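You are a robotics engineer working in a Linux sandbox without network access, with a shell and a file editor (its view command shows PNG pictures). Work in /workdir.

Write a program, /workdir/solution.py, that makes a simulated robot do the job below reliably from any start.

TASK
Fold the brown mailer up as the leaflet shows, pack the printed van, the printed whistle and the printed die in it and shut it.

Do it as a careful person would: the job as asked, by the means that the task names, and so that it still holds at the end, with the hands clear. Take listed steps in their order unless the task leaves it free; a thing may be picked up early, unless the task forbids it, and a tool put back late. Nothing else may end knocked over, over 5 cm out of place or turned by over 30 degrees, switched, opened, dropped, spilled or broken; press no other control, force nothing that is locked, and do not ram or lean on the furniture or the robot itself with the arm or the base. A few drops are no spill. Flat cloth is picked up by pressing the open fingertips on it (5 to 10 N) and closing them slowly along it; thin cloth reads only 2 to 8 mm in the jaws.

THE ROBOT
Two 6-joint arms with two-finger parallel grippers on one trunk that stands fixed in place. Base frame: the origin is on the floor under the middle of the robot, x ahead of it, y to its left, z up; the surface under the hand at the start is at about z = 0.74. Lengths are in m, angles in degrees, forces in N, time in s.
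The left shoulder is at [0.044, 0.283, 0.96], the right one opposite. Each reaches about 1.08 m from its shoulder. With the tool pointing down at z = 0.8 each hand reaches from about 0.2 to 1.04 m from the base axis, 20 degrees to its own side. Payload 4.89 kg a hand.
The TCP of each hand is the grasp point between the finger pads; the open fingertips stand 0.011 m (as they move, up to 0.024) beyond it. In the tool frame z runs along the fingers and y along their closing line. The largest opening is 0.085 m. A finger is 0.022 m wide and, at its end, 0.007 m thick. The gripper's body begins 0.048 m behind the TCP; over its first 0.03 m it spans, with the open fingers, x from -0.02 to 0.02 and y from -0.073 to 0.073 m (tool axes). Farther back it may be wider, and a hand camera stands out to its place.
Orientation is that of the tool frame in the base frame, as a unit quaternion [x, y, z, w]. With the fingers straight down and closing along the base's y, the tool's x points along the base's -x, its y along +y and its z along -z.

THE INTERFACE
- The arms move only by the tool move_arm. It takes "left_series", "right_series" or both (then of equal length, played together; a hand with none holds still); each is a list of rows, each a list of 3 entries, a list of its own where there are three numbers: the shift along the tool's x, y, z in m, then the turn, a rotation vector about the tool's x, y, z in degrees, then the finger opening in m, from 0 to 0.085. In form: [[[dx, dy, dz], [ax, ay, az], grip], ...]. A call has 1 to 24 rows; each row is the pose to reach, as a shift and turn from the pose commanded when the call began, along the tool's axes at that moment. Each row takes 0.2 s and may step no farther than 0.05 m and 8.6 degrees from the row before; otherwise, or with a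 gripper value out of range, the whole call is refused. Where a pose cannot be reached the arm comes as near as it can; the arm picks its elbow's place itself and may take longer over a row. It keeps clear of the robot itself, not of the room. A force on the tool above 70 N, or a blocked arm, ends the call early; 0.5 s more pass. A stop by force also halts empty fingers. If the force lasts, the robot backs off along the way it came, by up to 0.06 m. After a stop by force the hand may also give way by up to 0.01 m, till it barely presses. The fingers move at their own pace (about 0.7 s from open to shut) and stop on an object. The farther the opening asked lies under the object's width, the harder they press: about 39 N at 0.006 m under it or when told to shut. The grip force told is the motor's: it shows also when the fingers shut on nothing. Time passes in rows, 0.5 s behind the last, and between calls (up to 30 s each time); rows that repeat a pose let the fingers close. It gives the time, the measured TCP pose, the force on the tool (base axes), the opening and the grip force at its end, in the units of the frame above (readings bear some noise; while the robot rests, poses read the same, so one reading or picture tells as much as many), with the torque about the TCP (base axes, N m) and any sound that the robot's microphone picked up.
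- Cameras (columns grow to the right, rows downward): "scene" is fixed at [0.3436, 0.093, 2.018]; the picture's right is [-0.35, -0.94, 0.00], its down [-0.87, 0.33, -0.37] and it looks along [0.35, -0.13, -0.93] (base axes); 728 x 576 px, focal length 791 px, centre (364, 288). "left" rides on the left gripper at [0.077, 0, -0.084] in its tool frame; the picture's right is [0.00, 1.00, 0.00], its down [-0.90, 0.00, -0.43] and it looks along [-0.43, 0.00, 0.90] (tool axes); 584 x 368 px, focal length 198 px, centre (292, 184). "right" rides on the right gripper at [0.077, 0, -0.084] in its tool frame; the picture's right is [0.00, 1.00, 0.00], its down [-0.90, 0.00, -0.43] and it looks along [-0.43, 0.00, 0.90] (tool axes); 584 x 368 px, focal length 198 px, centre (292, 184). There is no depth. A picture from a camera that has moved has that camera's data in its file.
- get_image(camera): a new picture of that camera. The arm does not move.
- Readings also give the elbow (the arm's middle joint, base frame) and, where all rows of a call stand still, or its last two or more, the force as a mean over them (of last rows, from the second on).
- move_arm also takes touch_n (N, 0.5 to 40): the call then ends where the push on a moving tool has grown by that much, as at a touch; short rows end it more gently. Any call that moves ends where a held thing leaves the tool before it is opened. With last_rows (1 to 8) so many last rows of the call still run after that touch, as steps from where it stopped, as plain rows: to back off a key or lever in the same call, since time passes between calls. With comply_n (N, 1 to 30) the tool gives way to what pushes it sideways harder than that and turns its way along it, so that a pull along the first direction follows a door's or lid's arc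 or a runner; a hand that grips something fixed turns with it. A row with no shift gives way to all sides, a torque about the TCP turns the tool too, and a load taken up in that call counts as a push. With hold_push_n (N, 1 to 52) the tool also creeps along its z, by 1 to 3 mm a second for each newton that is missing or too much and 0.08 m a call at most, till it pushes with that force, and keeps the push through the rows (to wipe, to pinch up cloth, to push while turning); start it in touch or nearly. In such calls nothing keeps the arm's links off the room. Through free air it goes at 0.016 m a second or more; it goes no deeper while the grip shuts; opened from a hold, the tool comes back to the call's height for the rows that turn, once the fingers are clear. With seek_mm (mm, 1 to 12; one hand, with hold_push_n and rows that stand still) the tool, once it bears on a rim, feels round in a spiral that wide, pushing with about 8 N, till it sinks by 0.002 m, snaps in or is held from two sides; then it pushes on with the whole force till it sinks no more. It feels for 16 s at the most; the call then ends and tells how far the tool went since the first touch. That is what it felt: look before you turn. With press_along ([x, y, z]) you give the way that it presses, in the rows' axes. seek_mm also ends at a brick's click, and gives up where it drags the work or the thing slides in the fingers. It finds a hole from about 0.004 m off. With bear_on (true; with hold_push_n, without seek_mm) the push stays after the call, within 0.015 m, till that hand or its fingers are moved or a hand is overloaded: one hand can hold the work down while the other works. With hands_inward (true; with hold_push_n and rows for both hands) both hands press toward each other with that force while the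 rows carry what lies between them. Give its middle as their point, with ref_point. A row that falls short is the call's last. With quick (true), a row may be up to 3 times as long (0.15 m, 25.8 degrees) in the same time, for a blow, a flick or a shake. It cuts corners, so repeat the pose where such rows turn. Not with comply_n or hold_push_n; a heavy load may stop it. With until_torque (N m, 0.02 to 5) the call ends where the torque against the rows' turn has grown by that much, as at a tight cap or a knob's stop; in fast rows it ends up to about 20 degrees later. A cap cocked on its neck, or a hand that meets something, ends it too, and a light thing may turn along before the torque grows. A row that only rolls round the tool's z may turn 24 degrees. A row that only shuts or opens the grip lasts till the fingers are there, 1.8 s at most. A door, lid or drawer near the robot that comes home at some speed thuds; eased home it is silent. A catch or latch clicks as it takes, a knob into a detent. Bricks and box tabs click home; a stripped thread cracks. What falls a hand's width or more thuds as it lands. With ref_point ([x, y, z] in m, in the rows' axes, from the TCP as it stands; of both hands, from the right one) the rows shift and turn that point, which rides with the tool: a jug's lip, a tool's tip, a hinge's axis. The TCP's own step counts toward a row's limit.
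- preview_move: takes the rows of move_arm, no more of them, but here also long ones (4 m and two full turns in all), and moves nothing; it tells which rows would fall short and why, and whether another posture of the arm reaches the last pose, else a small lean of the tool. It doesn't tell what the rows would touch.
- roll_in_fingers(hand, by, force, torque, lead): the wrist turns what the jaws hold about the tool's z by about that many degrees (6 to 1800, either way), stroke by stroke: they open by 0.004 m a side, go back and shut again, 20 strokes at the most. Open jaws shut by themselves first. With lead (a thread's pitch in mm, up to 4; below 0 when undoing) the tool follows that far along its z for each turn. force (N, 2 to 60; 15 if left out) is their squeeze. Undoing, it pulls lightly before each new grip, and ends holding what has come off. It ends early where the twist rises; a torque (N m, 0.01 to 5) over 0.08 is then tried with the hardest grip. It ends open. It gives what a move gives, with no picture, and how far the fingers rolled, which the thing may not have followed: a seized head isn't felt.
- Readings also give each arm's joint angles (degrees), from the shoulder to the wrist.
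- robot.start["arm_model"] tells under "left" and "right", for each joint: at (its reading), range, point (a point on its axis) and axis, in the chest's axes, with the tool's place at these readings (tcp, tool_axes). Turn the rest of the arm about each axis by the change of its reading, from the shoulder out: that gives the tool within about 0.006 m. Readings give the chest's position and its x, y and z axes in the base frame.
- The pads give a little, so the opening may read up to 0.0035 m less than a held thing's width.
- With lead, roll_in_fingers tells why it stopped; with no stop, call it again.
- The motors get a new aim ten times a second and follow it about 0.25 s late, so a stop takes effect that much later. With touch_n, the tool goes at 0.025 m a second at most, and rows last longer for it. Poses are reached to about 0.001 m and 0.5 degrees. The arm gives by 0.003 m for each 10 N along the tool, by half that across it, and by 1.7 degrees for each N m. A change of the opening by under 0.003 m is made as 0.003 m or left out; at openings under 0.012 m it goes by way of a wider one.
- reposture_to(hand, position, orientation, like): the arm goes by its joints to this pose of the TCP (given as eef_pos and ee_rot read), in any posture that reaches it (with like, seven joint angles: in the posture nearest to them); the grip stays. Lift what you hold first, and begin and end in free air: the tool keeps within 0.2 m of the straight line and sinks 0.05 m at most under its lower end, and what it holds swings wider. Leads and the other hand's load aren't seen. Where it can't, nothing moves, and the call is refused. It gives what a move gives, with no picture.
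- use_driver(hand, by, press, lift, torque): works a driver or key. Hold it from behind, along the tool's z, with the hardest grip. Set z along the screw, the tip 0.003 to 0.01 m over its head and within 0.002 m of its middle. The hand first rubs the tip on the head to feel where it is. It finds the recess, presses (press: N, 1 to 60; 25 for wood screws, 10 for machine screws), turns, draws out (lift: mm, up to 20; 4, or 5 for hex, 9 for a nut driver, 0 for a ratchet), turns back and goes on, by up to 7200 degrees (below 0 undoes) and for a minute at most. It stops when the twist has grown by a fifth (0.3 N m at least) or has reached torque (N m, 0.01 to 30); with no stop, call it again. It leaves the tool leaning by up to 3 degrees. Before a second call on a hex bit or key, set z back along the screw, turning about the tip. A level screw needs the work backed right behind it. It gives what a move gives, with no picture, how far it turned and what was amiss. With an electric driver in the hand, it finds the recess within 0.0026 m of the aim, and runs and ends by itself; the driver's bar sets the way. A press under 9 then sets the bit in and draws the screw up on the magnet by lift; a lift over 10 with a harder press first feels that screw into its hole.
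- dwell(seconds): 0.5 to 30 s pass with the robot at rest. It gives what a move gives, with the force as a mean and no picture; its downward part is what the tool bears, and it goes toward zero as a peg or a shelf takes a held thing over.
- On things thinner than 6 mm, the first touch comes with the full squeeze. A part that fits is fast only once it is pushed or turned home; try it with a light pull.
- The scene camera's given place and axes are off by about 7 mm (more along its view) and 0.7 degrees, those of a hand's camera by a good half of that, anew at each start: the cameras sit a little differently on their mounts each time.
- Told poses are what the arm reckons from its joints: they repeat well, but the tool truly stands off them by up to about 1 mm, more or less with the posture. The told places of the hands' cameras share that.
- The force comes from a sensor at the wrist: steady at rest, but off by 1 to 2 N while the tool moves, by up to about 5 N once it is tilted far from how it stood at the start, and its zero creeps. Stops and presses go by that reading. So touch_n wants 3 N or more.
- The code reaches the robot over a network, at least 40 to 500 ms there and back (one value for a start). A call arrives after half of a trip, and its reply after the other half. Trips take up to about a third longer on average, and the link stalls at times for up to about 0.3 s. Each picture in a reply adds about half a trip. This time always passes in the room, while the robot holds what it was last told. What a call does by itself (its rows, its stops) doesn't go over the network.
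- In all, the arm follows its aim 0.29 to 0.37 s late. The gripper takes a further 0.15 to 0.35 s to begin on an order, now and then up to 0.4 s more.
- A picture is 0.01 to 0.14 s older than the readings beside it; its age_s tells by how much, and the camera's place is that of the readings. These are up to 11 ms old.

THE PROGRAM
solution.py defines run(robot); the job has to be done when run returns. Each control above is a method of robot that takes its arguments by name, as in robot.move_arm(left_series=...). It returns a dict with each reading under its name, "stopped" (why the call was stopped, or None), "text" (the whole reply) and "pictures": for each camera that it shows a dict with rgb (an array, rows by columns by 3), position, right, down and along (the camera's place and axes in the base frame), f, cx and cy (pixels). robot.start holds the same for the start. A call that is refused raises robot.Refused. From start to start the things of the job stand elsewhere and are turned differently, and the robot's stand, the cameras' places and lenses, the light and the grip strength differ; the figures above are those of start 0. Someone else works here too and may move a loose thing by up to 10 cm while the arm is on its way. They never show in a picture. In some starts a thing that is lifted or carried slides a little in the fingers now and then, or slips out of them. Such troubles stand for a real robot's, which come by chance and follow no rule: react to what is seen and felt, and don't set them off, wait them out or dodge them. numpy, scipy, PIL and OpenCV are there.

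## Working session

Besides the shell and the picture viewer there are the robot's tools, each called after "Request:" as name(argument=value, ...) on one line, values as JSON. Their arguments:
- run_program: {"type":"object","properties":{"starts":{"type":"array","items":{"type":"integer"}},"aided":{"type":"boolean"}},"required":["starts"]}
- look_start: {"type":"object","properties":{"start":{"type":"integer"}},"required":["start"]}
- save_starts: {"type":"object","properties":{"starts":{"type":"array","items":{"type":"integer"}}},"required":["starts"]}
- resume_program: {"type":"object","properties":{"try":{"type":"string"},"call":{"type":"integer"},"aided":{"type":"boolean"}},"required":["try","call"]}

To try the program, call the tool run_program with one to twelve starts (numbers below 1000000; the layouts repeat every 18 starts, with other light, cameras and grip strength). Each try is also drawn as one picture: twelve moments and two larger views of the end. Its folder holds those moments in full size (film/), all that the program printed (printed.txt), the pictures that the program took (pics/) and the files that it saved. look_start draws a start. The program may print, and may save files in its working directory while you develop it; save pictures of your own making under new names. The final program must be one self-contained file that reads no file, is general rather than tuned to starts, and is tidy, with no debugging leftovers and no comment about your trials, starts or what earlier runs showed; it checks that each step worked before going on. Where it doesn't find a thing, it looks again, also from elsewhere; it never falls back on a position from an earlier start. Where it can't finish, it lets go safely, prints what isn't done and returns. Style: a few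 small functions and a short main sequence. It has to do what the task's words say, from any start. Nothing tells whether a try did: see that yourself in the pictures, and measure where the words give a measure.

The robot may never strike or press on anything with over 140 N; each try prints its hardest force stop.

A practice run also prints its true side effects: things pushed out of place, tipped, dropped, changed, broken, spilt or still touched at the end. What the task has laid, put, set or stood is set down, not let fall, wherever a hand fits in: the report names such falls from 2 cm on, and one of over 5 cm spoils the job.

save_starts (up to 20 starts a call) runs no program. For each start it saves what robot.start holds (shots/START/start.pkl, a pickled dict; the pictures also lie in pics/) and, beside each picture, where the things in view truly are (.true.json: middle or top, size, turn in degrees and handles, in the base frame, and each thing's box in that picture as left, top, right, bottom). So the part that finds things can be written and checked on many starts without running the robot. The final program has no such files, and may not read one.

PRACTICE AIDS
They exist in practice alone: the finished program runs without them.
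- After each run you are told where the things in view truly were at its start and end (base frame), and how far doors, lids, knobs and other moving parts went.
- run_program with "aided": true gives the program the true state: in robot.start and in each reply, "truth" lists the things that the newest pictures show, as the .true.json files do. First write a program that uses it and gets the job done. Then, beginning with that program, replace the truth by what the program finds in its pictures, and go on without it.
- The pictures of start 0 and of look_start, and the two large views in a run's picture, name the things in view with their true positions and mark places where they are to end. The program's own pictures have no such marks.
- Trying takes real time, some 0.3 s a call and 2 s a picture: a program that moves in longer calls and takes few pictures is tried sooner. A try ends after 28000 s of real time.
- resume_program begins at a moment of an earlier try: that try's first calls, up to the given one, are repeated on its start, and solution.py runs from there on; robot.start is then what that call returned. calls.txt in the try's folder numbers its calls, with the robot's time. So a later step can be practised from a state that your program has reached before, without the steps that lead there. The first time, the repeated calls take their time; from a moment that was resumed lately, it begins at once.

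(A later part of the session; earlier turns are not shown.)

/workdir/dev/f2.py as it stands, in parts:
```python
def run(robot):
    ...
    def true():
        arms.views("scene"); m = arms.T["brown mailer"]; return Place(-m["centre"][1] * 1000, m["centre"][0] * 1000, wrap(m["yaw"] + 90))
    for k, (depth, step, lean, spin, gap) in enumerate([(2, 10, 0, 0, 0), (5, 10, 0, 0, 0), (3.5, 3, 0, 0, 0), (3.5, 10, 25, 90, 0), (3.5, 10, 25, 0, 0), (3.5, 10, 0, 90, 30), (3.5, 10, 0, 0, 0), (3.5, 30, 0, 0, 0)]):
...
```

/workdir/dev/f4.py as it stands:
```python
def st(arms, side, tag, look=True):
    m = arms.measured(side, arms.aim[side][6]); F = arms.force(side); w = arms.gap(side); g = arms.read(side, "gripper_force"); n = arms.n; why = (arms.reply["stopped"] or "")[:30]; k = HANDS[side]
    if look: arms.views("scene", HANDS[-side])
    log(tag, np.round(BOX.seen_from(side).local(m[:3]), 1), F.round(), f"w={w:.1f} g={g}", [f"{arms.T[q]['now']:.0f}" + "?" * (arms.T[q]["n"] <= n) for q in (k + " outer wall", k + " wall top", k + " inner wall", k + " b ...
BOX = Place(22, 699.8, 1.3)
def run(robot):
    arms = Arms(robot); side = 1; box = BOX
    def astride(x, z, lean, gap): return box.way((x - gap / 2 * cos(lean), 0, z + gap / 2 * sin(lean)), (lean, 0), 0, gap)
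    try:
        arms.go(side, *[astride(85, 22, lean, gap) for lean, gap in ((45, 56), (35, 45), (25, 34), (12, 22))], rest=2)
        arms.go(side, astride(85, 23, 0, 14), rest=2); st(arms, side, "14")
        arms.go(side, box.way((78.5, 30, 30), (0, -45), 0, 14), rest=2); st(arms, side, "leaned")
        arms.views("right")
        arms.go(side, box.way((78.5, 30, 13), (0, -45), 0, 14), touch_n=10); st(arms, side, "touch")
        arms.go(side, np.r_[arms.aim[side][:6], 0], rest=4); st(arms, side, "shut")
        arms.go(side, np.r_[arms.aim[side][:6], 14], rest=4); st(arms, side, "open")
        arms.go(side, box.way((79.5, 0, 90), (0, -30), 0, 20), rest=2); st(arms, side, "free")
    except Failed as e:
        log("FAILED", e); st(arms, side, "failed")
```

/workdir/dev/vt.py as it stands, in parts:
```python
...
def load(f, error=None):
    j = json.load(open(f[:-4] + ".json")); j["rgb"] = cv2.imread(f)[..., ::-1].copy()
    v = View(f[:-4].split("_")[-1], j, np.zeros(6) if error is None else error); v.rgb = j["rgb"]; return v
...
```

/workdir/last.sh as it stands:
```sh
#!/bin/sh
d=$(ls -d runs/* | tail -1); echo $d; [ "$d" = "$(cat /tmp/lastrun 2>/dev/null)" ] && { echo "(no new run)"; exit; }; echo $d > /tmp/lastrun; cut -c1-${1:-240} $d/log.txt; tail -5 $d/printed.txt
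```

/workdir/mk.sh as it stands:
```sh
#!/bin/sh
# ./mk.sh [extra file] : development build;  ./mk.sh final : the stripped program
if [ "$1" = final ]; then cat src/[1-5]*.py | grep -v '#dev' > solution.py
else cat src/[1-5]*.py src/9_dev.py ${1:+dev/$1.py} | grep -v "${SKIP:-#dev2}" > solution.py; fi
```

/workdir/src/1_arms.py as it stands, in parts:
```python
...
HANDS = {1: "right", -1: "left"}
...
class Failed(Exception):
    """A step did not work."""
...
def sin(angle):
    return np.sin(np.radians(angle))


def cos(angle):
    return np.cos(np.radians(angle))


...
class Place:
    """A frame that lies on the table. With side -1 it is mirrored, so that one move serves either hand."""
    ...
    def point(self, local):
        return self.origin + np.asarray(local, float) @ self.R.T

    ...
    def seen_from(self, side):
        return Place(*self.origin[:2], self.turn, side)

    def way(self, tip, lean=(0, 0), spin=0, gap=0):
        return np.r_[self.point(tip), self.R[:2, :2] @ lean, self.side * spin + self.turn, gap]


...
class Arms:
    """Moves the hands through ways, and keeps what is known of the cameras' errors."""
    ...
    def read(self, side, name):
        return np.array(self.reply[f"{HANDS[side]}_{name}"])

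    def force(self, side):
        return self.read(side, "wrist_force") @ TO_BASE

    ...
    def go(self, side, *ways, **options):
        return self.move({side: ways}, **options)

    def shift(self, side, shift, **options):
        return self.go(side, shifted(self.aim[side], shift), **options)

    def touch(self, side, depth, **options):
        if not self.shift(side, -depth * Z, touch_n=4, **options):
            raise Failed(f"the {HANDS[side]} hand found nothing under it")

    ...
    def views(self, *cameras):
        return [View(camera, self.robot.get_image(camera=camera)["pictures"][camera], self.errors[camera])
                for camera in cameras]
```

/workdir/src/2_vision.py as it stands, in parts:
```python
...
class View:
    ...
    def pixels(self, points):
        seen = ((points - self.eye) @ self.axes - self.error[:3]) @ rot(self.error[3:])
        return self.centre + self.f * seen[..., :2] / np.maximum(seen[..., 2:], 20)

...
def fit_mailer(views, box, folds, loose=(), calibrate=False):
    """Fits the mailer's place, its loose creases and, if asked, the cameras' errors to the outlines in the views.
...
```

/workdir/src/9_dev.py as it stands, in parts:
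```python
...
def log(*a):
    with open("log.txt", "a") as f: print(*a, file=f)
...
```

```bash
cd /workdir && grep -n "stopped" runs/041_start7/texts.txt | cut -c1-330; python - <<'EOF'
from PIL import Image
d='runs/041_start7/pics/'
ims=[Image.open(d+n) for n in ('260_left.png','261_right.png','264_left.png')]
ims.append(Image.open(d+'263_scene.png').crop((250,250,542,434)).resize((584,368),Image.LANCZOS))
W=Image.new('RGB',(1168,736))
for i,m in enumerate(ims): W.paste(m,((i%2)*584,(i//2)*368))
W.save('v/a.png')
EOF
```

```text
45:stopped in row 4 (right hand): the held thing left the tool; the commanded pose is now the measured one
108:stopped in row 1 (right hand): the force on the tool changed by as much as was asked; the commanded pose now lies on the row's line, as far along as the tool got
```

View /workdir/v/a.png

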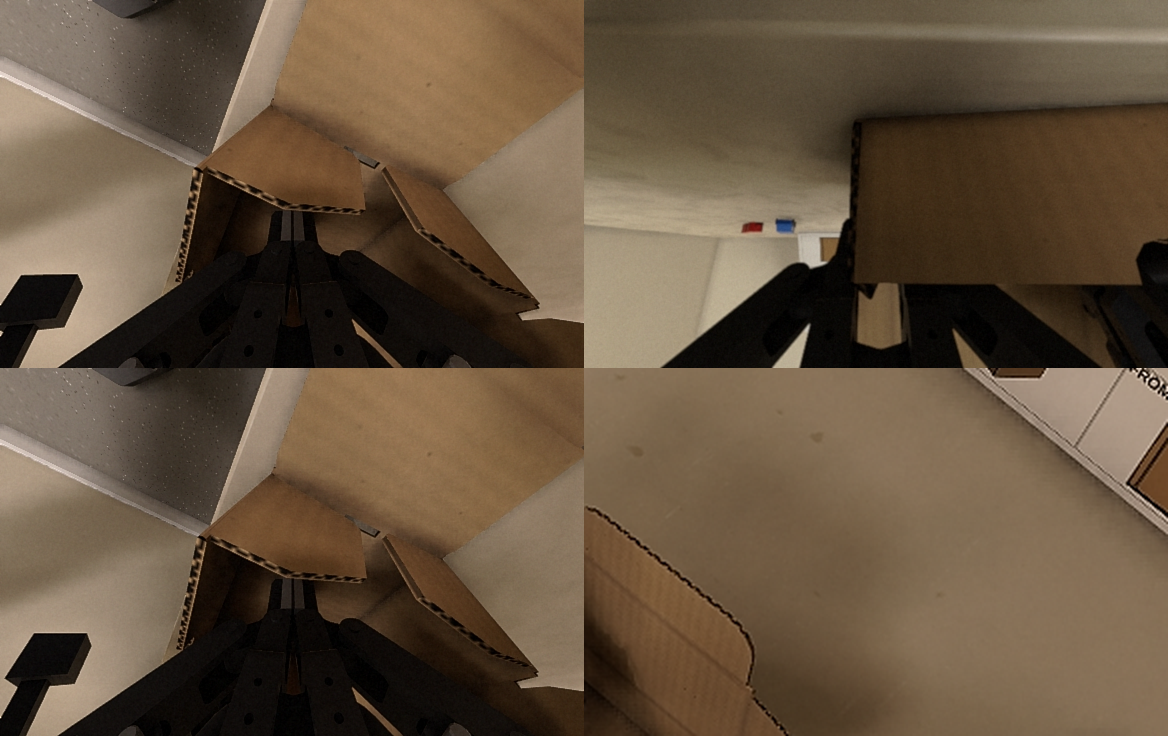

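```bash
cd /workdir && python - <<'EOF'
s=open('dev/f4.py').read()
s=s.replace('''        arms.views("right")
        arms.go(side, box.way((78.5, 30, 13), (0, -45), 0, 14), touch_n=10); st(arms, side, "touch")
''','''        for z in (25, 22, 19, 16, 13, 11):
            arms.go(side, box.way((78.5, 30, z), (0, -45), 0, 14), rest=2); st(arms, side, z, False)
            if arms.force(side)[2] > 13: break
        st(arms, side, "touch")
''').replace('st(arms, side, "14")','pass').replace('st(arms, side, "leaned")','st(arms, side, "leaned", False)').replace('arms.views("scene", HANDS[-side])','arms.views("scene")')
open('dev/f4.py','w').write(s)
EOF
./mk.sh f4
```

```text
(no output)
```

Request:
resume_program(try="039_start7", call=208, aided=true)

```text
start 7: the program ran to its end; ended at 464 s after 18 calls; force stops 0; side effects: none; picture: runs/042_start7/film.png
truly, at the start (base frame, m): brown mailer middle [0.868, 0.024, 0.741], turned 89.0 degrees; printed van middle [0.936, -0.245, 0.75], turned 165.0 degrees; brown mailer inside top [0.864, 0.024, 0.743], turned 89.0 degrees; printed whistle middle [0.971, -0.318, 0.748], turned 134.0 degrees; printed die middle [0.998, 0.239, 0.75], turned -23.0 degrees; brown mailer tuck flap middle [0.633, 0.029, 0.741], turned to -0.0 degrees (shut 90.0, open 0.0); brown mailer right lid wing middle [0.71, 0.121, 0.741], turned to 0.0 degrees (shut 90.0, open 0.0); brown mailer left lid wing middle [0.706, -0.065, 0.741], turned to 0.0 degrees (shut 90.0, open 0.0); brown mailer left inner wall middle [0.864, -0.152, 0.741], turned to -0.0 degrees (shut 90.0, open 0.0); brown mailer left back ear middle [0.786, -0.076, 0.741], turned to 0.0 degrees (shut 90.0, open 0.0); brown mailer lid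 middle [0.708, 0.028, 0.741], turned to -0.0 degrees (shut 90.0, open 0.0); brown mailer left wall top middle [0.864, -0.121, 0.741], turned to -0.0 degrees (shut 90.0, open 0.0); brown mailer left outer wall middle [0.865, -0.088, 0.741], turned to -0.0 degrees (shut 90.0, open 0.0); brown mailer right back ear middle [0.791, 0.128, 0.741], turned to 0.0 degrees (shut 90.0, open 0.0); brown mailer back wall middle [0.787, 0.026, 0.741], turned to -0.0 degrees (shut 90.0, open 0.0); brown mailer left front ear middle [0.944, -0.08, 0.741], turned to -0.0 degrees (shut 90.0, open 0.0)
truly, at the end (base frame, m): brown mailer middle [0.714, -0.024, 0.741], turned -92.0 degrees; printed van middle [0.936, -0.245, 0.75], turned 165.0 degrees; brown mailer inside top [0.718, -0.024, 0.743], turned -92.0 degrees; printed whistle middle [0.971, -0.318, 0.748], turned 134.0 degrees; printed die middle [0.998, 0.239, 0.75], turned -23.0 degrees; brown mailer front wall middle [0.658, -0.022, 0.77], turned to 81.8 degrees (shut 90.0, open 0.0); brown mailer right inner wall middle [0.711, -0.118, 0.805], turned to 71.8 degrees (shut 90.0, open 0.0); brown mailer left front ear middle [0.683, 0.057, 0.772], turned to 91.3 degrees (shut 90.0, open 0.0); brown mailer left back ear middle [0.75, 0.056, 0.772], turned to 87.0 degrees (shut 90.0, open 0.0); brown mailer right wall top middle [0.71, -0.144, 0.79], turned to 33.0 degrees (shut 90.0, open 0.0); brown mailer back wall middle [0.77, -0.026, 0.77], turned to 80.3 degrees (shut 90.0, open 0.0); brown mailer right front ear middle [0.678, -0.103, 0.772], turned to 89.3 degrees (shut 90.0, open 0.0); brown mailer left outer wall middle [0.718, 0.089, 0.742], turned to 0.7 degrees (shut 90.0, open 0.0); brown mailer right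 outer wall middle [0.71, -0.125, 0.764], turned to 51.2 degrees (shut 90.0, open 0.0); brown mailer right lid wing middle [0.783, -0.119, 0.848], turned to 0.1 degrees (shut 90.0, open 0.0); brown mailer right back ear middle [0.745, -0.105, 0.772], turned to 89.1 degrees (shut 90.0, open 0.0)
truly, parts that move: brown mailer tuck flap turns from 90 (shut) to 0 (open) degrees: -0 at the start, -0 to -0 on the way, -0 at the end; brown mailer right lid wing turns from 90 (shut) to 0 (open) degrees: 0 at the start, 0 to 0.1 on the way, 0.1 at the end; brown mailer left lid wing turns from 90 (shut) to 0 (open) degrees: 0 at the start, 0 to 0 on the way, 0 at the end; brown mailer left inner wall turns from 90 (shut) to 0 (open) degrees: -0 at the start, -0 to -0 on the way, -0 at the end; brown mailer left back ear turns from 90 (shut) to 0 (open) degrees: 0 at the start, 0 to 87.2 on the way, 87 at the end; brown mailer lid turns from 90 (shut) to 0 (open) degrees: -0 at the start, -0 to -0 on the way, -0 at the end; brown mailer left wall top turns from 90 (shut) to 0 (open) degrees: -0 at the start, -0 to -0 on the way, -0 at the end; brown mailer left outer wall turns from 90 (shut) to 0 (open) degrees: -0 at the start, -0 to 0.7 on the way, 0.7 at the end
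```

```bash
cd /workdir && ./last.sh
```

```text
runs/042_start7
   resumed after stopped in row 4 (right hand): the held thing left the tool;
   resumed after stopped in row 7 (right hand): the held thing left the tool;
   resumed after stopped in row 4 (right hand): the held thing left the tool;
leaned [78.4 29.7 30.6] [-4. -3.  2.] w=14.7 g=1.3 ['92?', '26?', '48?', '105?', '109?', '81?', '83?'] 
25 [79.  29.5 26.8] [-3. -1.  3.] w=14.7 g=2.1 ['92?', '26?', '48?', '105?', '109?', '81?', '83?'] 
22 [79.  29.8 23.7] [-3. -2.  3.] w=14.7 g=2.5 ['92?', '26?', '48?', '105?', '109?', '81?', '83?'] 
19 [79.  30.4 21.4] [-2. -2.  3.] w=14.4 g=2.4 ['92?', '26?', '48?', '105?', '109?', '81?', '83?'] 
16 [78.8 30.3 20.1] [-3. -2.  7.] w=14.4 g=2.1 ['92?', '26?', '48?', '105?', '109?', '81?', '83?'] 
13 [78.9 30.2 19.4] [-3. -2. 14.] w=14.4 g=1.3 ['92?', '26?', '48?', '105?', '109?', '81?', '83?'] 
touch [78.9 30.2 19.4] [-3. -2. 14.] w=14.4 g=1.3 ['90', '52', '121', '90', '90', '82', '82'] 
shut [80.4 29.9 19.1] [ 1. -2. 13.] w=9.6 g=33.9 ['90', '58', '122', '90', '90', '82', '82'] 
open [79.  29.5 17.5] [-1. -4. 10.] w=14.4 g=0.4 ['91', '61', '114', '91', '91', '82', '82'] 
free [79.6 -0.  90.3] [-2. -1. -0.] w=19.5 g=0.1 ['51', '33', '72', '89', '89', '80', '82'] 
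```

```bash
cd /workdir && cat dev/rect.py | head -40; cat dev/vt.py | head -30; grep -n "calibrated" -A2 runs/039_start7/log.txt | cut -c1-400; grep -n "==\|pinched\|top r\|pressed\|heard" -A1 runs/029_start11/log.txt | cut -c1-260 | head -60
```

```text
import numpy as np, cv2, pickle, json
def proj(p, P):
    d = P - p["position"]; w = d @ p["along"]
    return np.stack([p["cx"] + p["f"] * (d @ p["right"]) / w, p["cy"] + p["f"] * (d @ p["down"]) / w], -1)
def top(p, x0=0.5, x1=1.2, y0=-0.6, y1=0.6, res=0.002, z=0.74):
    xs = np.arange(x1, x0, -res); ys = np.arange(y1, y0, -res)
    Yg, Xg = np.meshgrid(ys, xs); uv = proj(p, np.dstack([Xg, Yg, np.full_like(Xg, z)])).astype(np.float32) - 0.5
    return cv2.remap(p["rgb"], uv[..., 0], uv[..., 1], cv2.INTER_CUBIC)
if __name__ == "__main__":
    ims = []
    for s in (0, 2, 5, 7, 12, 16):
        p = pickle.load(open(f"shots/{s}/start.pkl", "rb"))["pictures"]["scene"]
        im = top(p).copy()
        for x in np.arange(0.5, 1.2, 0.1):
            r = int(round((1.2 - x) / 0.002)); im[min(r, 349), ::4] = (255, 255, 0); cv2.putText(im, f"{x:.1f}", (0, r - 2), 0, 0.35, (255, 255, 0))
        for y in np.arange(-0.5, 0.6, 0.1):
            r = int(round((0.6 - y) / 0.002)); im[::4, r] = (255, 255, 0); cv2.putText(im, f"{y:.1f}", (r, 345), 0, 0.35, (255, 255, 0))
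        ims.append(im[:350, :600])
    cv2.imwrite("v/a.png", np.vstack([np.hstack(ims[i:i + 2]) for i in (0, 2, 4)])[..., ::-1])
import sys, glob, json, time, pickle
exec(open("/workdir/src/1_arms.py").read()); exec(open("/workdir/src/2_vision.py").read())
np.set_printoptions(suppress=True, linewidth=200, precision=1)
def load(f, error=None):
    j = json.load(open(f[:-4] + ".json")); j["rgb"] = cv2.imread(f)[..., ::-1].copy()
    v = View(f[:-4].split("_")[-1], j, np.zeros(6) if error is None else error); v.rgb = j["rgb"]; return v
def things(n): return {t["name"]: t for t in json.load(open(f"/workdir/shots/{n}/pics/000_scene.true.json"))["things"]}
def place(m): return Place(-m["centre"][1] * 1000, m["centre"][0] * 1000, wrap(m["yaw"] + 90))
def draw(views, zoom=2):
    out = []; spots, miss = fit_mailer.last; k = 0
    for v, (w, p, n) in zip(views, spots):
        im = cv2.resize(v.rgb, None, fx=zoom, fy=zoom, interpolation=cv2.INTER_CUBIC)
        for q, e in zip(p, miss[k:]): cv2.circle(im, tuple(np.int32((q + 0.5) * zoom)), 1, (255, 0, 0) if np.isnan(e) else (0, 255, 0) if abs(e) < 2 else (0, 0, 255), -1)
        k += len(p); out.append(im[..., ::-1])
    return out
24:[34] top t=342.5 |l [-79.  -0.  62.] e=[0. 0. 0.] F=[-1. -0.  1.] w=0.0 ['heard: click', "stopped in row 1 (left hand): the force on the tool changed by as much as was asked; the commanded pose now lies on the row's line, as far along as th"]
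25-      bw=88 fw=89 lbe=89 lfe=90? liw=99 low=90 lwt=80 l=-7? rbe=89 rfe=89 riw=90 row=90 rwt=89 | [0.649, -0.081, 0.741] -89.0 0 
26:[36] pressed t=344.7 |l [-78.  -0.  61.] e=[1.  0.3 8.3] F=[ 0. -5. 17.] w=0.0 
27-      bw=89 fw=89 lbe=90 lfe=90? liw=90 low=90 lwt=89 l=-7? rbe=89 rfe=89 riw=90 row=90 rwt=89 | [0.649, -0.081, 0.741] -89.0 0 
--
30:[43] pinched t=359.2 |l [  0.  55. 146.] e=[0.1 0.9 0.5] F=[ 0. -1.  3.] w=2.9 
31-      bw=89 fw=89? lbe=89 lfe=89? liw=90 low=90? lwt=89 rbe=89 rfe=89? riw=90 row=90? rwt=89 | [0.651, -0.081, 0.742] -90.0 0 
--
38:[55] pinched t=386.8 |r [  0.  53. 147.] e=[ 0.1 -0.6  0.7] F=[ 0. -0.  1.] w=2.9 
39-      bw=90 fw=89? lbe=89 lfe=89? liw=90 low=90? lwt=89 l=1 rbe=89 rfe=89? riw=90 rlw=91 row=90? rwt=89 | [0.65, -0.081, 0.741] -90.0 0 
```

```bash
cd /workdir && head -30 runs/039_start7/log.txt 2>/dev/null | cut -c1-200; grep -n -i "calib\|errors" runs/039_start7/log.txt runs/03[0-8]*/log.txt | cut -c1-330 | tail -5; ls runs/039_start7/pics | grep png | head -60 | tr '\n' ' '
```

```text
[4] t=2.3 SEEN [-26.6 865.4] 179.1 m=0.77 
     true  | -24 868 179 tilt 0
[7] t=8.1 SEEN [-24.  866.6] 178.8 m=0.84 
     true  | -24 868 179 tilt 0
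[10] pressing r [ 77. 941.   4.  -0. -11.] e=[ 0.6 -0.5  3.7] F=[-0. -1.  5.] w=0.0 
[10] pressing l [-130.  790.    3.   -0.   -0.] e=[-0.   0.6  5.1] F=[ 0. -2.  9.] w=0.0 
[15] slid r [ 79. 664.   2.  -0.  -0.] e=[0.7 0.8 4.4] F=[4. 0. 8.] w=0.0 
[15] slid l [-39. 893.   3.   0.  -4.] e=[-1.   0.4  4.7] F=[-2. -2. 10.] w=0.0 
[20] t=44.1 SEEN [ 35.1 780.7] 87.9 m=0.83 
     true  | 36 783 88 tilt 0
[23] t=49.2 SEEN [ 37.1 781.4] 88.1 m=0.78 
     true  | 36 783 88 tilt 0
[26] pressing r [117. 879.   2.  -0.  -0.] e=[ 0.2 -0.8  4.3] F=[-0. -2.  6.] w=0.0 
[26] pressing l [-46. 682.   3.  -0.  -0.] e=[0.4 0.1 4.9] F=[-0. -3. 10.] w=0.0 
[29] slid r [136. 654.   2.  -0.  -1.] e=[0.7 1.1 3.6] F=[1. 3. 8.] w=0.0 
[29] slid l [-96. 766.   3.   0.  -0.] e=[-0.7  0.7  5. ] F=[-3. -1. 10.] w=0.0 
[34] t=74.9 SEEN [ 33.2 731. ] 26.2 m=0.84 
     true  | 34 733 26 tilt 0
[37] t=79.3 SEEN [ 34.2 731.3] 26.1 m=0.70 
     true  | 34 733 26 tilt 0
[40] pressing r [141. 784.   2.  -0.  -0.] e=[ 0.2 -0.1  4.2] F=[ 1. -3.  8.] w=0.0 
[40] pressing l [-74. 678.   3.  -0.  -0.] e=[0.1 0.1 5. ] F=[-0. -2.  9.] w=0.0 
[42] slid r [140. 695.   2.   0.  -0.] e=[-0.2  1.7  4.4] F=[0. 3. 7.] w=0.0 
[42] slid l [-99. 693.   3.  -0.  -0.] e=[0.7 0.  5.1] F=[ 2. -3. 10.] w=0.0 
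[47] t=95.8 SEEN [ 21.5 709.3] 9.0 m=0.87 
     true  | 23 713 9 tilt 0
[50] t=99.9 SEEN [ 22.6 710.6] 9.1 m=0.64 
     true  | 23 713 9 tilt 0
[53] pressing r [140. 728.   2.   0.   0.] e=[-0.1  0.3  4.4] F=[ 0. -2.  8.] w=0.0 
[53] pressing l [-97. 691.   3.  -0.   0.] e=[0.1 0.1 5. ] F=[-1. -3. 10.] w=0.0 
runs/039_start7/log.txt:45:   errors {'scene': [0.74, 0.32, 10.55, 0.69, 0.28, 0.19], 'left': [0.37, 3.24, 0.79, -0.35, -0.15, 0.6], 'right': [-1.5, -1.4, 2.79, -0.17, -0.02, 0.28]}
runs/035_start7/log.txt:40:   errors {'scene': [0.67, 0.55, 10.58, 0.7, 0.28, 0.19], 'left': [0.5, 3.23, 0.96, -0.38, -0.18, 0.63], 'right': [-1.2, -1.01, 2.93, -0.12, -0.07, 0.27]}
runs/037_start7/log.txt:61:   errors {'scene': [1.08, 0.41, 10.95, 0.7, 0.25, 0.19], 'left': [0.1, 3.31, 0.7, -0.33, -0.12, 0.61], 'right': [-1.39, -1.21, 2.95, -0.12, -0.06, 0.26]}
000_left.png 000_right.png 000_scene.png 002_scene.png 003_left.png 004_right.png 007_left.png 008_right.png 025_scene.png 026_left.png 027_right.png 029_left.png 031_right.png 044_scene.png 045_left.png 046_right.png 048_left.png 049_right.png 060_scene.png 061_left.png 062_right.png 064_left.png 065_right.png 074_scene.png 075_left.png 076_right.png 078_left.png 079_right.png 088_scene.png 089_left.png 090_right.png 094_left.png 095_right.png 115_scene.png 119_scene.png 121_scene.png 128_scene.png 130_scene.png 136_scene.png 137_left.png 138_right.png 148_scene.png 152_scene.png 153_left.png 154_right.png 167_scene.png 174_scene.png 179_scene.png 180_left.png 181_right.png 192_scene.png 199_scene.png 204_scene.png 205_left.png 206_right.png 219_scene.png 220_left.png 221_right.png 236_scene.png 240_scene.png 
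```

```bash
cd /workdir && sed -n 42,44p runs/039_start7/log.txt | cut -c1-200; cat > dev/slot.py <<'EOF'
exec(open('/workdir/dev/vt.py').read())
E={'scene': [0.74, 0.32, 10.55, 0.69, 0.28, 0.19], 'left': [0.37, 3.24, 0.79, -0.35, -0.15, 0.6], 'right': [-1.5, -1.4, 2.79, -0.17, -0.02, 0.28]}
d='runs/039_start7/pics/'
vs=[load(d+n, np.array(E[n[4:-4]])) for n in ('089_left.png','090_right.png','094_left.png','095_right.png')]
box,_,m=fit_mailer(vs,Place(22,698,1),{}); print(box.origin,box.turn,m)
out=[]
for v in vs:
    side=1 if v.camera=='right' else -1
    xs=np.arange(60,220,1/7); ys=np.arange(20,-20,-1/7)
    P=box.seen_from(side).point(np.stack(np.broadcast_arrays(xs,ys[:,None],3.0),-1))
    uv=np.float32(v.pixels(P)); im=cv2.remap(v.rgb,uv[...,0],uv[...,1],cv2.INTER_CUBIC)
    im=np.uint8(np.clip(im*1.5,0,255))
    for x in range(60,220,5): c=int((x-60)*7); im[:(14 if x%10==0 else 7),c]=(255,255,0)
    for x in range(60,220,20): cv2.putText(im,str(x),(int((x-60)*7)+2,26),0,0.45,(255,255,0))
    out.append(im)
cv2.imwrite('v/a.png',np.vstack(out)[...,::-1])
EOF
python dev/slot.py
```

```text
     true  | 22 698 1 tilt 0
[75] t=136.1 SEEN [ 21.6 697.6] 1.2 m=0.82 
     true  | 22 698 1 tilt 0
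[ 21.6 697.6   0. ] 1.1950121245741627 0.7899441340782123
```

View /workdir/v/a.png

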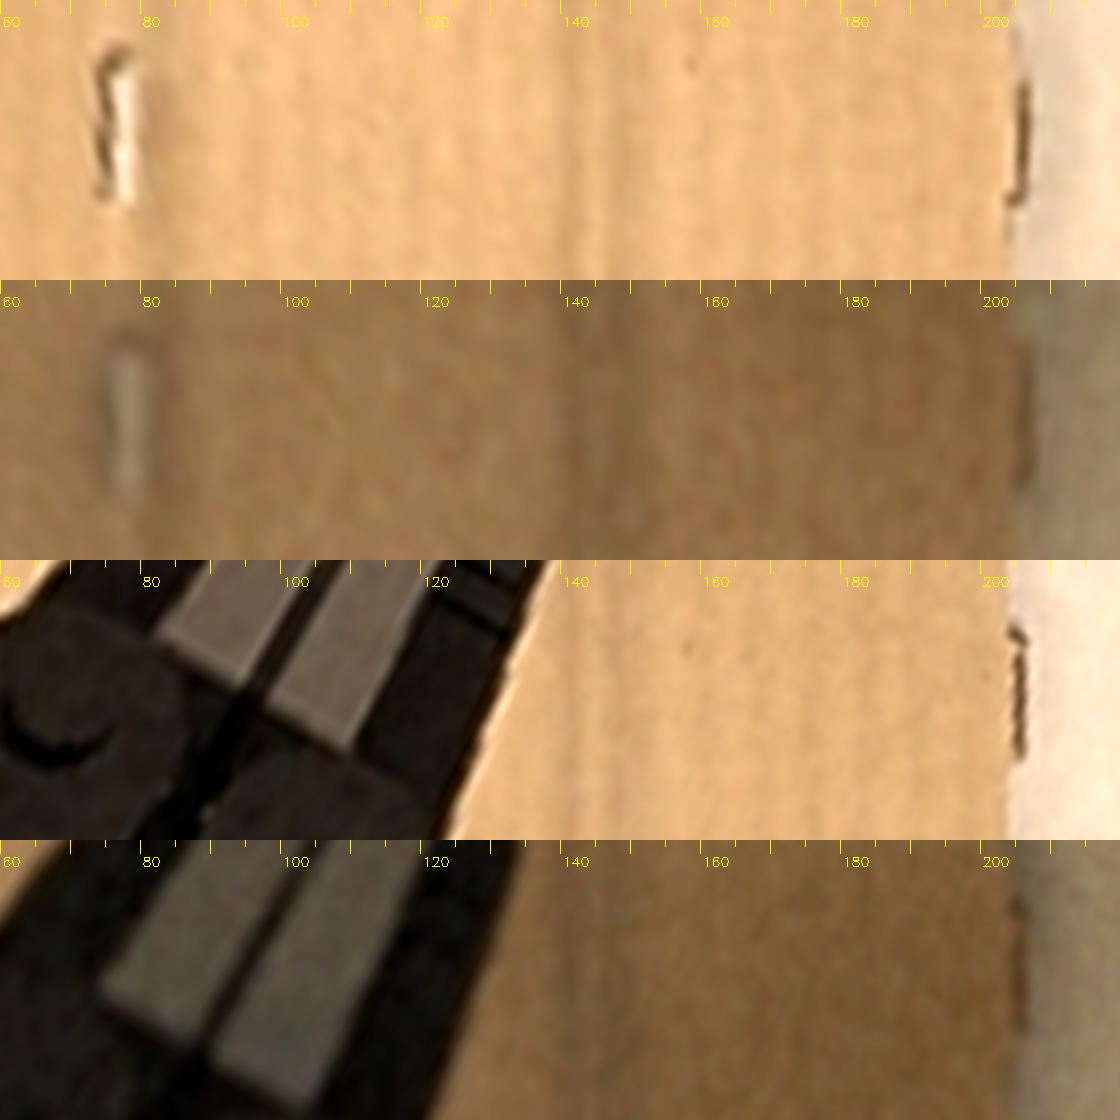

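```bash
cd /workdir && python - <<'EOF'
import re
t=open('runs/042_start7/texts.txt').read()
F=re.findall(r'right_wrist_force: (\[.*?\])',t); T=re.findall(r'right_ft_torque: (\[.*?\])',t); P=re.findall(r'right_eef_pos: (\[.*?\])',t); W=re.findall(r'right_grip_width: (\S+)',t)
for a in zip(P,F,T,W): print(*a)
EOF
sed -n 1,22p runs/042_start7/texts.txt | cut -c1-200; ls runs/042_start7/film
```

```text
[0.7021, -0.1008, 0.7889] [1.1, 0.5, 1.0] [-0.1, -0.04, 0.03] 0.0208
[0.7015, -0.099, 0.7872] [-1.1, 0.9, -0.9] [-0.16, -0.1, 0.0] 0.0157
[0.7022, -0.0993, 0.7871] [-1.5, 2.4, -0.9] [-0.14, -0.08, 0.04] 0.0152
[0.7116, -0.1004, 0.7906] [-1.8, 2.3, -1.2] [-0.24, -0.24, -0.23] 0.0152
[0.7136, -0.0998, 0.7881] [-1.4, 2.6, 0.4] [-0.24, -0.21, -0.29] 0.0147
[0.7139, -0.1002, 0.7879] [-2.7, 4.0, 1.7] [-0.23, -0.21, -0.28] 0.0147
[0.7137, -0.1007, 0.7841] [-1.4, 2.9, 3.0] [-0.29, -0.16, -0.33] 0.0147
[0.714, -0.1007, 0.781] [-1.8, 2.6, 2.7] [-0.29, -0.15, -0.33] 0.0147
[0.7146, -0.1008, 0.7787] [-1.6, 1.9, 3.0] [-0.28, -0.1, -0.26] 0.0144
[0.7145, -0.1006, 0.7774] [-1.5, 3.0, 7.4] [-0.3, 0.04, -0.28] 0.0144
[0.7145, -0.1006, 0.7769] [-2.0, 2.6, 14.0] [-0.36, 0.32, -0.27] 0.0144
[0.7145, -0.102, 0.7763] [-2.2, -1.1, 13.0] [-0.58, 0.12, -0.14] 0.0096
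[0.7139, -0.1008, 0.775] [-3.6, 1.2, 10.3] [-0.24, 0.17, -0.23] 0.0144
[0.6893, -0.1019, 0.8514] [-1.2, 2.1, -0.5] [-0.28, -0.19, -0.19] 0.0195
1 clock: 439.6
left_eef_pos: [0.6968, 0.0041, 0.7688]
left_ee_rot: [0.488, 0.864, -0.1, 0.074]
left_wrist_force: [-2.8, 0.4, 17.4]
left_mean force: [-2.85, 0.75, 17.43]
left_ft_torque: [0.31, 0.07, 0.05]
left_grip_width: 0.0
left_gripper_force: 23.8
left_joint angles: [18.9, 47.6, 0.0, 82.9, 136.8, 77.2, -39.3]
left_elbow: [0.355, 0.3119, 1.2461]
right_eef_pos: [0.7021, -0.1008, 0.7889]
right_ee_rot: [-0.01, 0.995, 0.104, -0.001]
right_wrist_force: [1.1, 0.5, 1.0]
right_mean force: [0.58, -0.06, 0.99]
right_ft_torque: [-0.1, -0.04, 0.03]
right_grip_width: 0.0208
right_gripper_force: 2.8
right_joint angles: [11.6, 42.2, 0.0, 88.0, 132.3, 78.3, 10.6]
right_elbow: [0.3382, -0.356, 1.275]
right joints allow a turn about the tool's z of: [160.0, -180.0]
chest position: [-0.0005, -0.0002, 0.9599]
chest axes: [[1.0, 0.0, 0.0005], [0.0, 1.0, 0.0], [-0.0005, 0.0, 1.0]]
00_434s.png
01_434s.png
02_456s.png
03_456s.png
04_459s.png
05_459s.png
06_462s.png
07_462s.png
08_464s.png
09_464s.png
10_464s.png
11_464s.png
```

```bash
cd /workdir && python - <<'EOF'
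s=open('dev/f4.py').read()
s=s[:s.index('def run')]+'''def run(robot):
    arms = Arms(robot); side = 1; box = BOX
    def astride(x, z, lean):
        gap = min(27, (85.3 - x) / cos(lean)) if z < 60 else 27
        return box.way((x + gap / 2 * cos(lean), 0, z - gap / 2 * sin(lean)), (lean, 0), 0, gap)
    try:
        arms.shift(side, 90 * X + 20 * Z)
        arms.go(side, astride(160, 62, 40), rest=2); st(arms, side, "out")
        for p in ((100, 66, 40), (78, 68, 40), (69, 63, 40), (65, 54, 35), (65, 45, 27), (65, 35, 18), (68, 24, 8), (72, 18, 0)):
            arms.go(side, astride(*p), step=15, rest=2); st(arms, side, p)
        arms.go(side, box.way((80, 0, 15), gap=8), rest=4); st(arms, side, "8")
        arms.go(side, box.way((80, 0, 8), gap=8), rest=2); st(arms, side, "wiped")
        arms.go(side, box.way((80, 0, 10), gap=20), box.way((80, 0, 72), gap=20), box.way((79.5, 0, 72)), rest=3); st(arms, side, "above")
        arms.touch(side, 20); st(arms, side, "touch")
        arms.shift(side, -10 * Z, step=3, rest=3); st(arms, side, "pressed")
        arms.go(side, box.way((80, 0, 80))); st(arms, side, "free")
    except Failed as e:
        log("FAILED", e); st(arms, side, "failed")
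'''
open('dev/f4.py','w').write(s)
EOF
./mk.sh f4
```

```text
(no output)
```

Request:
resume_program(try="039_start7", call=208, aided=true)

```text
start 7: the program ran to its end; ended at 457 s after 20 calls; force stops 1, the hardest at 74 N; side effects: mailer is still touched; mailer right side is still touched; mailer right roll is still touched; mailer right inner is still touched; picture: runs/043_start7/film.png
truly, at the start (base frame, m): brown mailer middle [0.868, 0.024, 0.741], turned 89.0 degrees; printed van middle [0.936, -0.245, 0.75], turned 165.0 degrees; brown mailer inside top [0.864, 0.024, 0.743], turned 89.0 degrees; printed whistle middle [0.971, -0.318, 0.748], turned 134.0 degrees; printed die middle [0.998, 0.239, 0.75], turned -23.0 degrees; brown mailer tuck flap middle [0.633, 0.029, 0.741], turned to -0.0 degrees (shut 90.0, open 0.0); brown mailer right lid wing middle [0.71, 0.121, 0.741], turned to 0.0 degrees (shut 90.0, open 0.0); brown mailer left lid wing middle [0.706, -0.065, 0.741], turned to 0.0 degrees (shut 90.0, open 0.0); brown mailer left inner wall middle [0.864, -0.152, 0.741], turned to -0.0 degrees (shut 90.0, open 0.0); brown mailer left back ear middle [0.786, -0.076, 0.741], turned to 0.0 degrees (shut 90.0, open 0.0); brown mailer lid middle [0.708, 0.028, 0.741], turned to -0.0 degrees (shut 90.0, open 0.0); brown mailer left wall top middle [0.864, -0.121, 0.741], turned to -0.0 degrees (shut 90.0, open 0.0); brown mailer left outer wall middle [0.865, -0.088, 0.741], turned to -0.0 degrees (shut 90.0, open 0.0); brown mailer right back ear middle [0.791, 0.128, 0.741], turned to 0.0 degrees (shut 90.0, open 0.0); brown mailer back wall middle [0.787, 0.026, 0.741], turned to -0.0 degrees (shut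 90.0, open 0.0); brown mailer left front ear middle [0.944, -0.08, 0.741], turned to -0.0 degrees (shut 90.0, open 0.0)
truly, at the end (base frame, m): brown mailer middle [0.702, -0.021, 0.741], turned -88.0 degrees; printed van middle [0.936, -0.245, 0.75], turned 165.0 degrees; brown mailer inside top [0.706, -0.021, 0.743], turned -88.0 degrees; printed whistle middle [0.971, -0.318, 0.748], turned 134.0 degrees; printed die middle [0.998, 0.239, 0.75], turned -23.0 degrees; brown mailer right wall top middle [0.704, -0.098, 0.801], turned to 60.9 degrees (shut 90.0, open 0.0); brown mailer right inner wall middle [0.703, -0.069, 0.793], turned to 45.2 degrees (shut 90.0, open 0.0); brown mailer right outer wall middle [0.704, -0.103, 0.771], turned to 93.2 degrees (shut 90.0, open 0.0); brown mailer front wall middle [0.646, -0.023, 0.77], turned to 82.2 degrees (shut 90.0, open 0.0); brown mailer left front ear middle [0.666, 0.057, 0.772], turned to 91.4 degrees (shut 90.0, open 0.0); brown mailer right back ear middle [0.739, -0.092, 0.772], turned to 111.2 degrees (shut 90.0, open 0.0); brown mailer right front ear middle [0.668, -0.091, 0.771], turned to 120.5 degrees (shut 90.0, open 0.0); brown mailer back wall middle [0.758, -0.02, 0.77], turned to 80.2 degrees (shut 90.0, open 0.0); brown mailer left back ear middle [0.733, 0.061, 0.772], turned to 87.2 degrees (shut 90.0, open 0.0); brown mailer right lid wing middle [0.78, -0.112, 0.847], turned to 0.1 degrees (shut 90.0, open 0.0); brown mailer left outer wall middle [0.698, 0.091, 0.742], turned to 0.2 degrees (shut 90.0, open 0.0)
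truly, parts that move: brown mailer tuck flap turns from 90 (shut) to 0 (open) degrees: -0 at the start, -0 to -0 on the way, -0 at the end; brown mailer right lid wing turns from 90 (shut) to 0 (open) degrees: 0 at the start, 0 to 0.1 on the way, 0.1 at the end; brown mailer left lid wing turns from 90 (shut) to 0 (open) degrees: 0 at the start, 0 to 0 on the way, 0 at the end; brown mailer left inner wall turns from 90 (shut) to 0 (open) degrees: -0 at the start, -0 to -0 on the way, -0 at the end; brown mailer left back ear turns from 90 (shut) to 0 (open) degrees: 0 at the start, 0 to 87.2 on the way, 87.2 at the end; brown mailer lid turns from 90 (shut) to 0 (open) degrees: -0 at the start, -6.3 to -0 on the way, -6.3 at the end; brown mailer left wall top turns from 90 (shut) to 0 (open) degrees: -0 at the start, -0 to -0 on the way, -0 at the end; brown mailer left outer wall turns from 90 (shut) to 0 (open) degrees: -0 at the start, -0 to 0.2 on the way, 0.2 at the end
```

```bash
cd /workdir && ./last.sh
```

```text
runs/043_start7
out [170.1   0.4  52.9] [-2.  1.  1.] w=27.2 g=0.1 ['48', '11', '25', '91', '91', '81', '83'] 
(100, 66, 40) [109.6  -0.   57. ] [0. 0. 2.] w=27.2 g=0.8 ['78', '11', '26', '91', '91', '81', '83'] 
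(78, 68, 40) [88.5  0.5 59.7] [2. 2. 2.] w=27.5 g=0.2 ['92', '17', '27', '99', '101', '81', '82'] 
(69, 63, 40) [80.6  0.7 57.2] [ 3. -1.  9.] w=28.5 g=1.9 ['94', '38', '34', '119', '125', '81', '82'] 
(65, 54, 35) [76.2  1.  51.2] [ 2. -0. 11.] w=25.9 g=2.8 ['94', '69', '33', '118', '126', '81', '82'] 
(65, 45, 27) [76.1  1.3 52.4] [ 3. -4. 28.] w=24.8 g=6.2 ['94', '70', '33', '119', '126', '81', '83'] 
(65, 35, 18) [71.9  1.4 54.1] [-3. -9. 47.] w=25.3 g=11.5 ['94', '69', '34', '118', '125', '81', '83'] 
(68, 24, 8) [71.1  1.8 55. ] [ -7. -14.  65.] w=23.7 g=24.1 ['93', '64', '45', '112', '122', '80', '83'] 
FAILED stopped in row 3 (right hand): the force on the tool passed its limit at 74 N (the readings are from after the stop); the commanded pose is now the measured one
failed [72.3  3.9 59.2] [ 4. -3. 13.] w=14.1 g=3.2 ['93', '61', '45', '111', '120', '80', '82'] 
```

```bash
cd /workdir && python - <<'EOF'
s=open('dev/f4.py').read()
s=s[:s.index('def run')]+'''def run(robot):
    arms = Arms(robot); side = 1; box = BOX
    def astride(x, z, lean, gap):
        return box.way((x + gap / 2 * cos(lean), 0, z - gap / 2 * sin(lean)), (lean, 0), 0, gap)
    try:
        arms.shift(side, 90 * X + 20 * Z)
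        arms.go(side, astride(160, 62, 40, 27), astride(128, 62, 40, 27), astride(100, 73, 40, 27), step=15)
        for p in ((78, 75, 40, 27), (64, 65, 40, 27), (70, 60, 40, 27), (70, 51, 35, 22), (71, 44, 20, 17), (70, 35, 10, 17), (70, 22, 5, 17)):
            arms.go(side, astride(*p), step=15, rest=2); st(arms, side, p)
            if arms.force(side)[2] > 35: raise Failed("blocked")
        arms.go(side, box.way((80, 0, 15), gap=8), rest=4); st(arms, side, "8")
        arms.go(side, box.way((80, 0, 8), gap=8), rest=2); st(arms, side, "wiped")
        arms.go(side, box.way((80, 0, 10), gap=20), box.way((80, 0, 72), gap=20), box.way((79.5, 0, 72)), rest=3); st(arms, side, "above")
        arms.touch(side, 20); st(arms, side, "touch")
        arms.shift(side, -10 * Z, step=3, rest=3); st(arms, side, "pressed")
        arms.go(side, box.way((80, 0, 80))); st(arms, side, "free")
    except Failed as e:
        log("FAILED", e); st(arms, side, "failed")
'''
open('dev/f4.py','w').write(s)
EOF
./mk.sh f4
```

```text
(no output)
```

Request:
resume_program(try="039_start7", call=208, aided=true)

```text
start 7: the program ran to its end; ended at 468 s after 28 calls; force stops 0; side effects: mailer is still touched; mailer right inner is still touched; picture: runs/044_start7/film.png
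truly, at the start (base frame, m): brown mailer middle [0.868, 0.024, 0.741], turned 89.0 degrees; printed van middle [0.936, -0.245, 0.75], turned 165.0 degrees; brown mailer inside top [0.864, 0.024, 0.743], turned 89.0 degrees; printed whistle middle [0.971, -0.318, 0.748], turned 134.0 degrees; printed die middle [0.998, 0.239, 0.75], turned -23.0 degrees; brown mailer tuck flap middle [0.633, 0.029, 0.741], turned to -0.0 degrees (shut 90.0, open 0.0); brown mailer right lid wing middle [0.71, 0.121, 0.741], turned to 0.0 degrees (shut 90.0, open 0.0); brown mailer left lid wing middle [0.706, -0.065, 0.741], turned to 0.0 degrees (shut 90.0, open 0.0); brown mailer left inner wall middle [0.864, -0.152, 0.741], turned to -0.0 degrees (shut 90.0, open 0.0); brown mailer left back ear middle [0.786, -0.076, 0.741], turned to 0.0 degrees (shut 90.0, open 0.0); brown mailer lid middle [0.708, 0.028, 0.741], turned to -0.0 degrees (shut 90.0, open 0.0); brown mailer left wall top middle [0.864, -0.121, 0.741], turned to -0.0 degrees (shut 90.0, open 0.0); brown mailer left outer wall middle [0.865, -0.088, 0.741], turned to -0.0 degrees (shut 90.0, open 0.0); brown mailer right back ear middle [0.791, 0.128, 0.741], turned to 0.0 degrees (shut 90.0, open 0.0); brown mailer back wall middle [0.787, 0.026, 0.741], turned to -0.0 degrees (shut 90.0, open 0.0); brown mailer left front ear middle [0.944, -0.08, 0.741], turned to -0.0 degrees (shut 90.0, open 0.0)
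truly, at the end (base frame, m): brown mailer middle [0.7, -0.023, 0.741], turned -89.0 degrees; printed van middle [0.936, -0.245, 0.75], turned 165.0 degrees; brown mailer inside top [0.704, -0.023, 0.743], turned -89.0 degrees; printed whistle middle [0.971, -0.318, 0.748], turned 134.0 degrees; printed die middle [0.998, 0.239, 0.75], turned -23.0 degrees; brown mailer right inner wall middle [0.703, -0.117, 0.808], turned to 51.4 degrees (shut 90.0, open 0.0); brown mailer front wall middle [0.645, -0.024, 0.77], turned to 82.4 degrees (shut 90.0, open 0.0); brown mailer left front ear middle [0.666, 0.056, 0.772], turned to 91.4 degrees (shut 90.0, open 0.0); brown mailer back wall middle [0.756, -0.021, 0.77], turned to 81.8 degrees (shut 90.0, open 0.0); brown mailer left back ear middle [0.732, 0.059, 0.772], turned to 87.2 degrees (shut 90.0, open 0.0); brown mailer right wall top middle [0.703, -0.141, 0.791], turned to 46.9 degrees (shut 90.0, open 0.0); brown mailer right lid wing middle [0.775, -0.114, 0.848], turned to 0.1 degrees (shut 90.0, open 0.0); brown mailer right front ear middle [0.669, -0.104, 0.772], turned to 89.3 degrees (shut 90.0, open 0.0); brown mailer right back ear middle [0.735, -0.102, 0.772], turned to 89.9 degrees (shut 90.0, open 0.0); brown mailer right outer wall middle [0.703, -0.124, 0.764], turned to 51.7 degrees (shut 90.0, open 0.0); brown mailer left outer wall middle [0.698, 0.09, 0.742], turned to 0.1 degrees (shut 90.0, open 0.0)
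truly, parts that move: brown mailer tuck flap turns from 90 (shut) to 0 (open) degrees: -0 at the start, -0 to -0 on the way, -0 at the end; brown mailer right lid wing turns from 90 (shut) to 0 (open) degrees: 0 at the start, 0 to 0.1 on the way, 0.1 at the end; brown mailer left lid wing turns from 90 (shut) to 0 (open) degrees: 0 at the start, 0 to 0 on the way, 0 at the end; brown mailer left inner wall turns from 90 (shut) to 0 (open) degrees: -0 at the start, -0 to -0 on the way, -0 at the end; brown mailer left back ear turns from 90 (shut) to 0 (open) degrees: 0 at the start, 0 to 87.2 on the way, 87.2 at the end; brown mailer lid turns from 90 (shut) to 0 (open) degrees: -0 at the start, -0 to -0 on the way, -0 at the end; brown mailer left wall top turns from 90 (shut) to 0 (open) degrees: -0 at the start, -0 to -0 on the way, -0 at the end; brown mailer left outer wall turns from 90 (shut) to 0 (open) degrees: -0 at the start, -0 to 0.1 on the way, 0.1 at the end
```

```bash
cd /workdir && ./last.sh
```

```text
runs/044_start7
(78, 75, 40, 27) [88.   0.3 65.8] [-1.  1.  2.] w=27.2 g=0.0 ['90', '12', '26', '91', '91', '81', '83'] 
(64, 65, 40, 27) [75.5  0.4 56.7] [2. 1. 6.] w=27.5 g=0.1 ['93', '37', '44', '108', '112', '81', '82'] 
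(70, 60, 40, 27) [79.8  0.4 51.7] [-3.  1.  7.] w=28.0 g=1.8 ['88', '55', '50', '91', '91', '81', '82'] 
(70, 51, 35, 22) [78.   0.6 45.6] [-2.  1.  8.] w=22.7 g=2.5 ['88', '84', '50', '89', '89', '81', '82'] 
(71, 44, 20, 17) [77.6  1.  43.5] [-2. -0.  6.] w=16.8 g=2.7 ['88', '84', '70', '89', '89', '82', '82'] 
(70, 35, 10, 17) [77.3  0.7 33.2] [-2. -0.  3.] w=16.0 g=1.3 ['89', '83', '83', '89', '89', '82', '82'] 
(70, 22, 5, 17) [76.9  0.7 24.1] [-5.  0.  9.] w=17.3 g=5.2 ['89', '81', '86', '89', '89', '82', '82'] 
8 [77.2  1.1 23.1] [-5. -5. 20.] w=17.3 g=27.5 ['89', '80', '88', '89', '89', '82', '82'] 
wiped [77.5  1.2 23. ] [-3. -7. 33.] w=16.8 g=26.4 ['89', '79', '90', '89', '89', '82', '82'] 
above [78.9 -0.  70.9] [-0. -1. -1.] w=0.0 g=25.0 ['55', '50', '55', '89', '89', '82', '82'] 
touch [78.6  1.  62.2] [-1. -1.  0.] w=0.0 g=24.7 ['53', '56', '62', '89', '89', '82', '82'] stopped in row 1 (right hand):
pressed [77.8  1.1 61.3] [-2. -4. 17.] w=0.0 g=24.0 ['54', '54', '63', '92', '90', '82', '82'] 
free [80.4  0.  79.7] [-1. -1. -1.] w=0.0 g=24.5 ['52', '47', '51', '90', '89', '82', '82'] 
```

```bash
cd /workdir && python - <<'EOF'
s=open('dev/f4.py').read()
s=s[:s.index('def run')]+'''def run(robot):
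    arms = Arms(robot); side = 1; box = BOX
    def astride(x, z, lean, gap):
        return box.way((x + gap / 2 * cos(lean), 0, z - gap / 2 * sin(lean)), (lean, 0), 0, gap)
    try:
        arms.shift(side, 90 * X + 20 * Z)
        arms.go(side, *[astride(*p, 40, 27) for p in ((160, 62), (128, 62), (100, 73), (78, 75), (64, 65), (70, 60))], step=15)
        for p in ((70, 51, 40, 27), (68, 46, 40, 27), (66, 30, 12, 22), (66, 14, 0, 22), (67, 19, 0, 22)):
            arms.go(side, astride(*p), step=15, rest=2); st(arms, side, p)
            if arms.force(side)[2] > 35: raise Failed("blocked")
        arms.go(side, box.way((79, 0, 22), gap=14), rest=3); st(arms, side, "14")
        arms.go(side, box.way((80, 0, 25), gap=0), rest=4); st(arms, side, "0")
        arms.go(side, box.way((80, 0, 25), gap=12), rest=3); st(arms, side, "12")
        arms.go(side, box.way((80, 0, 15), gap=12), rest=2); st(arms, side, "wiped")
        arms.go(side, box.way((80, 0, 15), gap=20), box.way((80, 0, 72), gap=20), box.way((79.5, 0, 72)), rest=3); st(arms, side, "above")
        arms.touch(side, 20); st(arms, side, "touch")
        arms.shift(side, -10 * Z, step=3, rest=3); st(arms, side, "pressed")
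        arms.go(side, box.way((80, 0, 80))); st(arms, side, "free")
    except Failed as e:
        log("FAILED", e); st(arms, side, "failed")
'''
open('dev/f4.py','w').write(s)
EOF
./mk.sh f4
```

```text
(no output)
```

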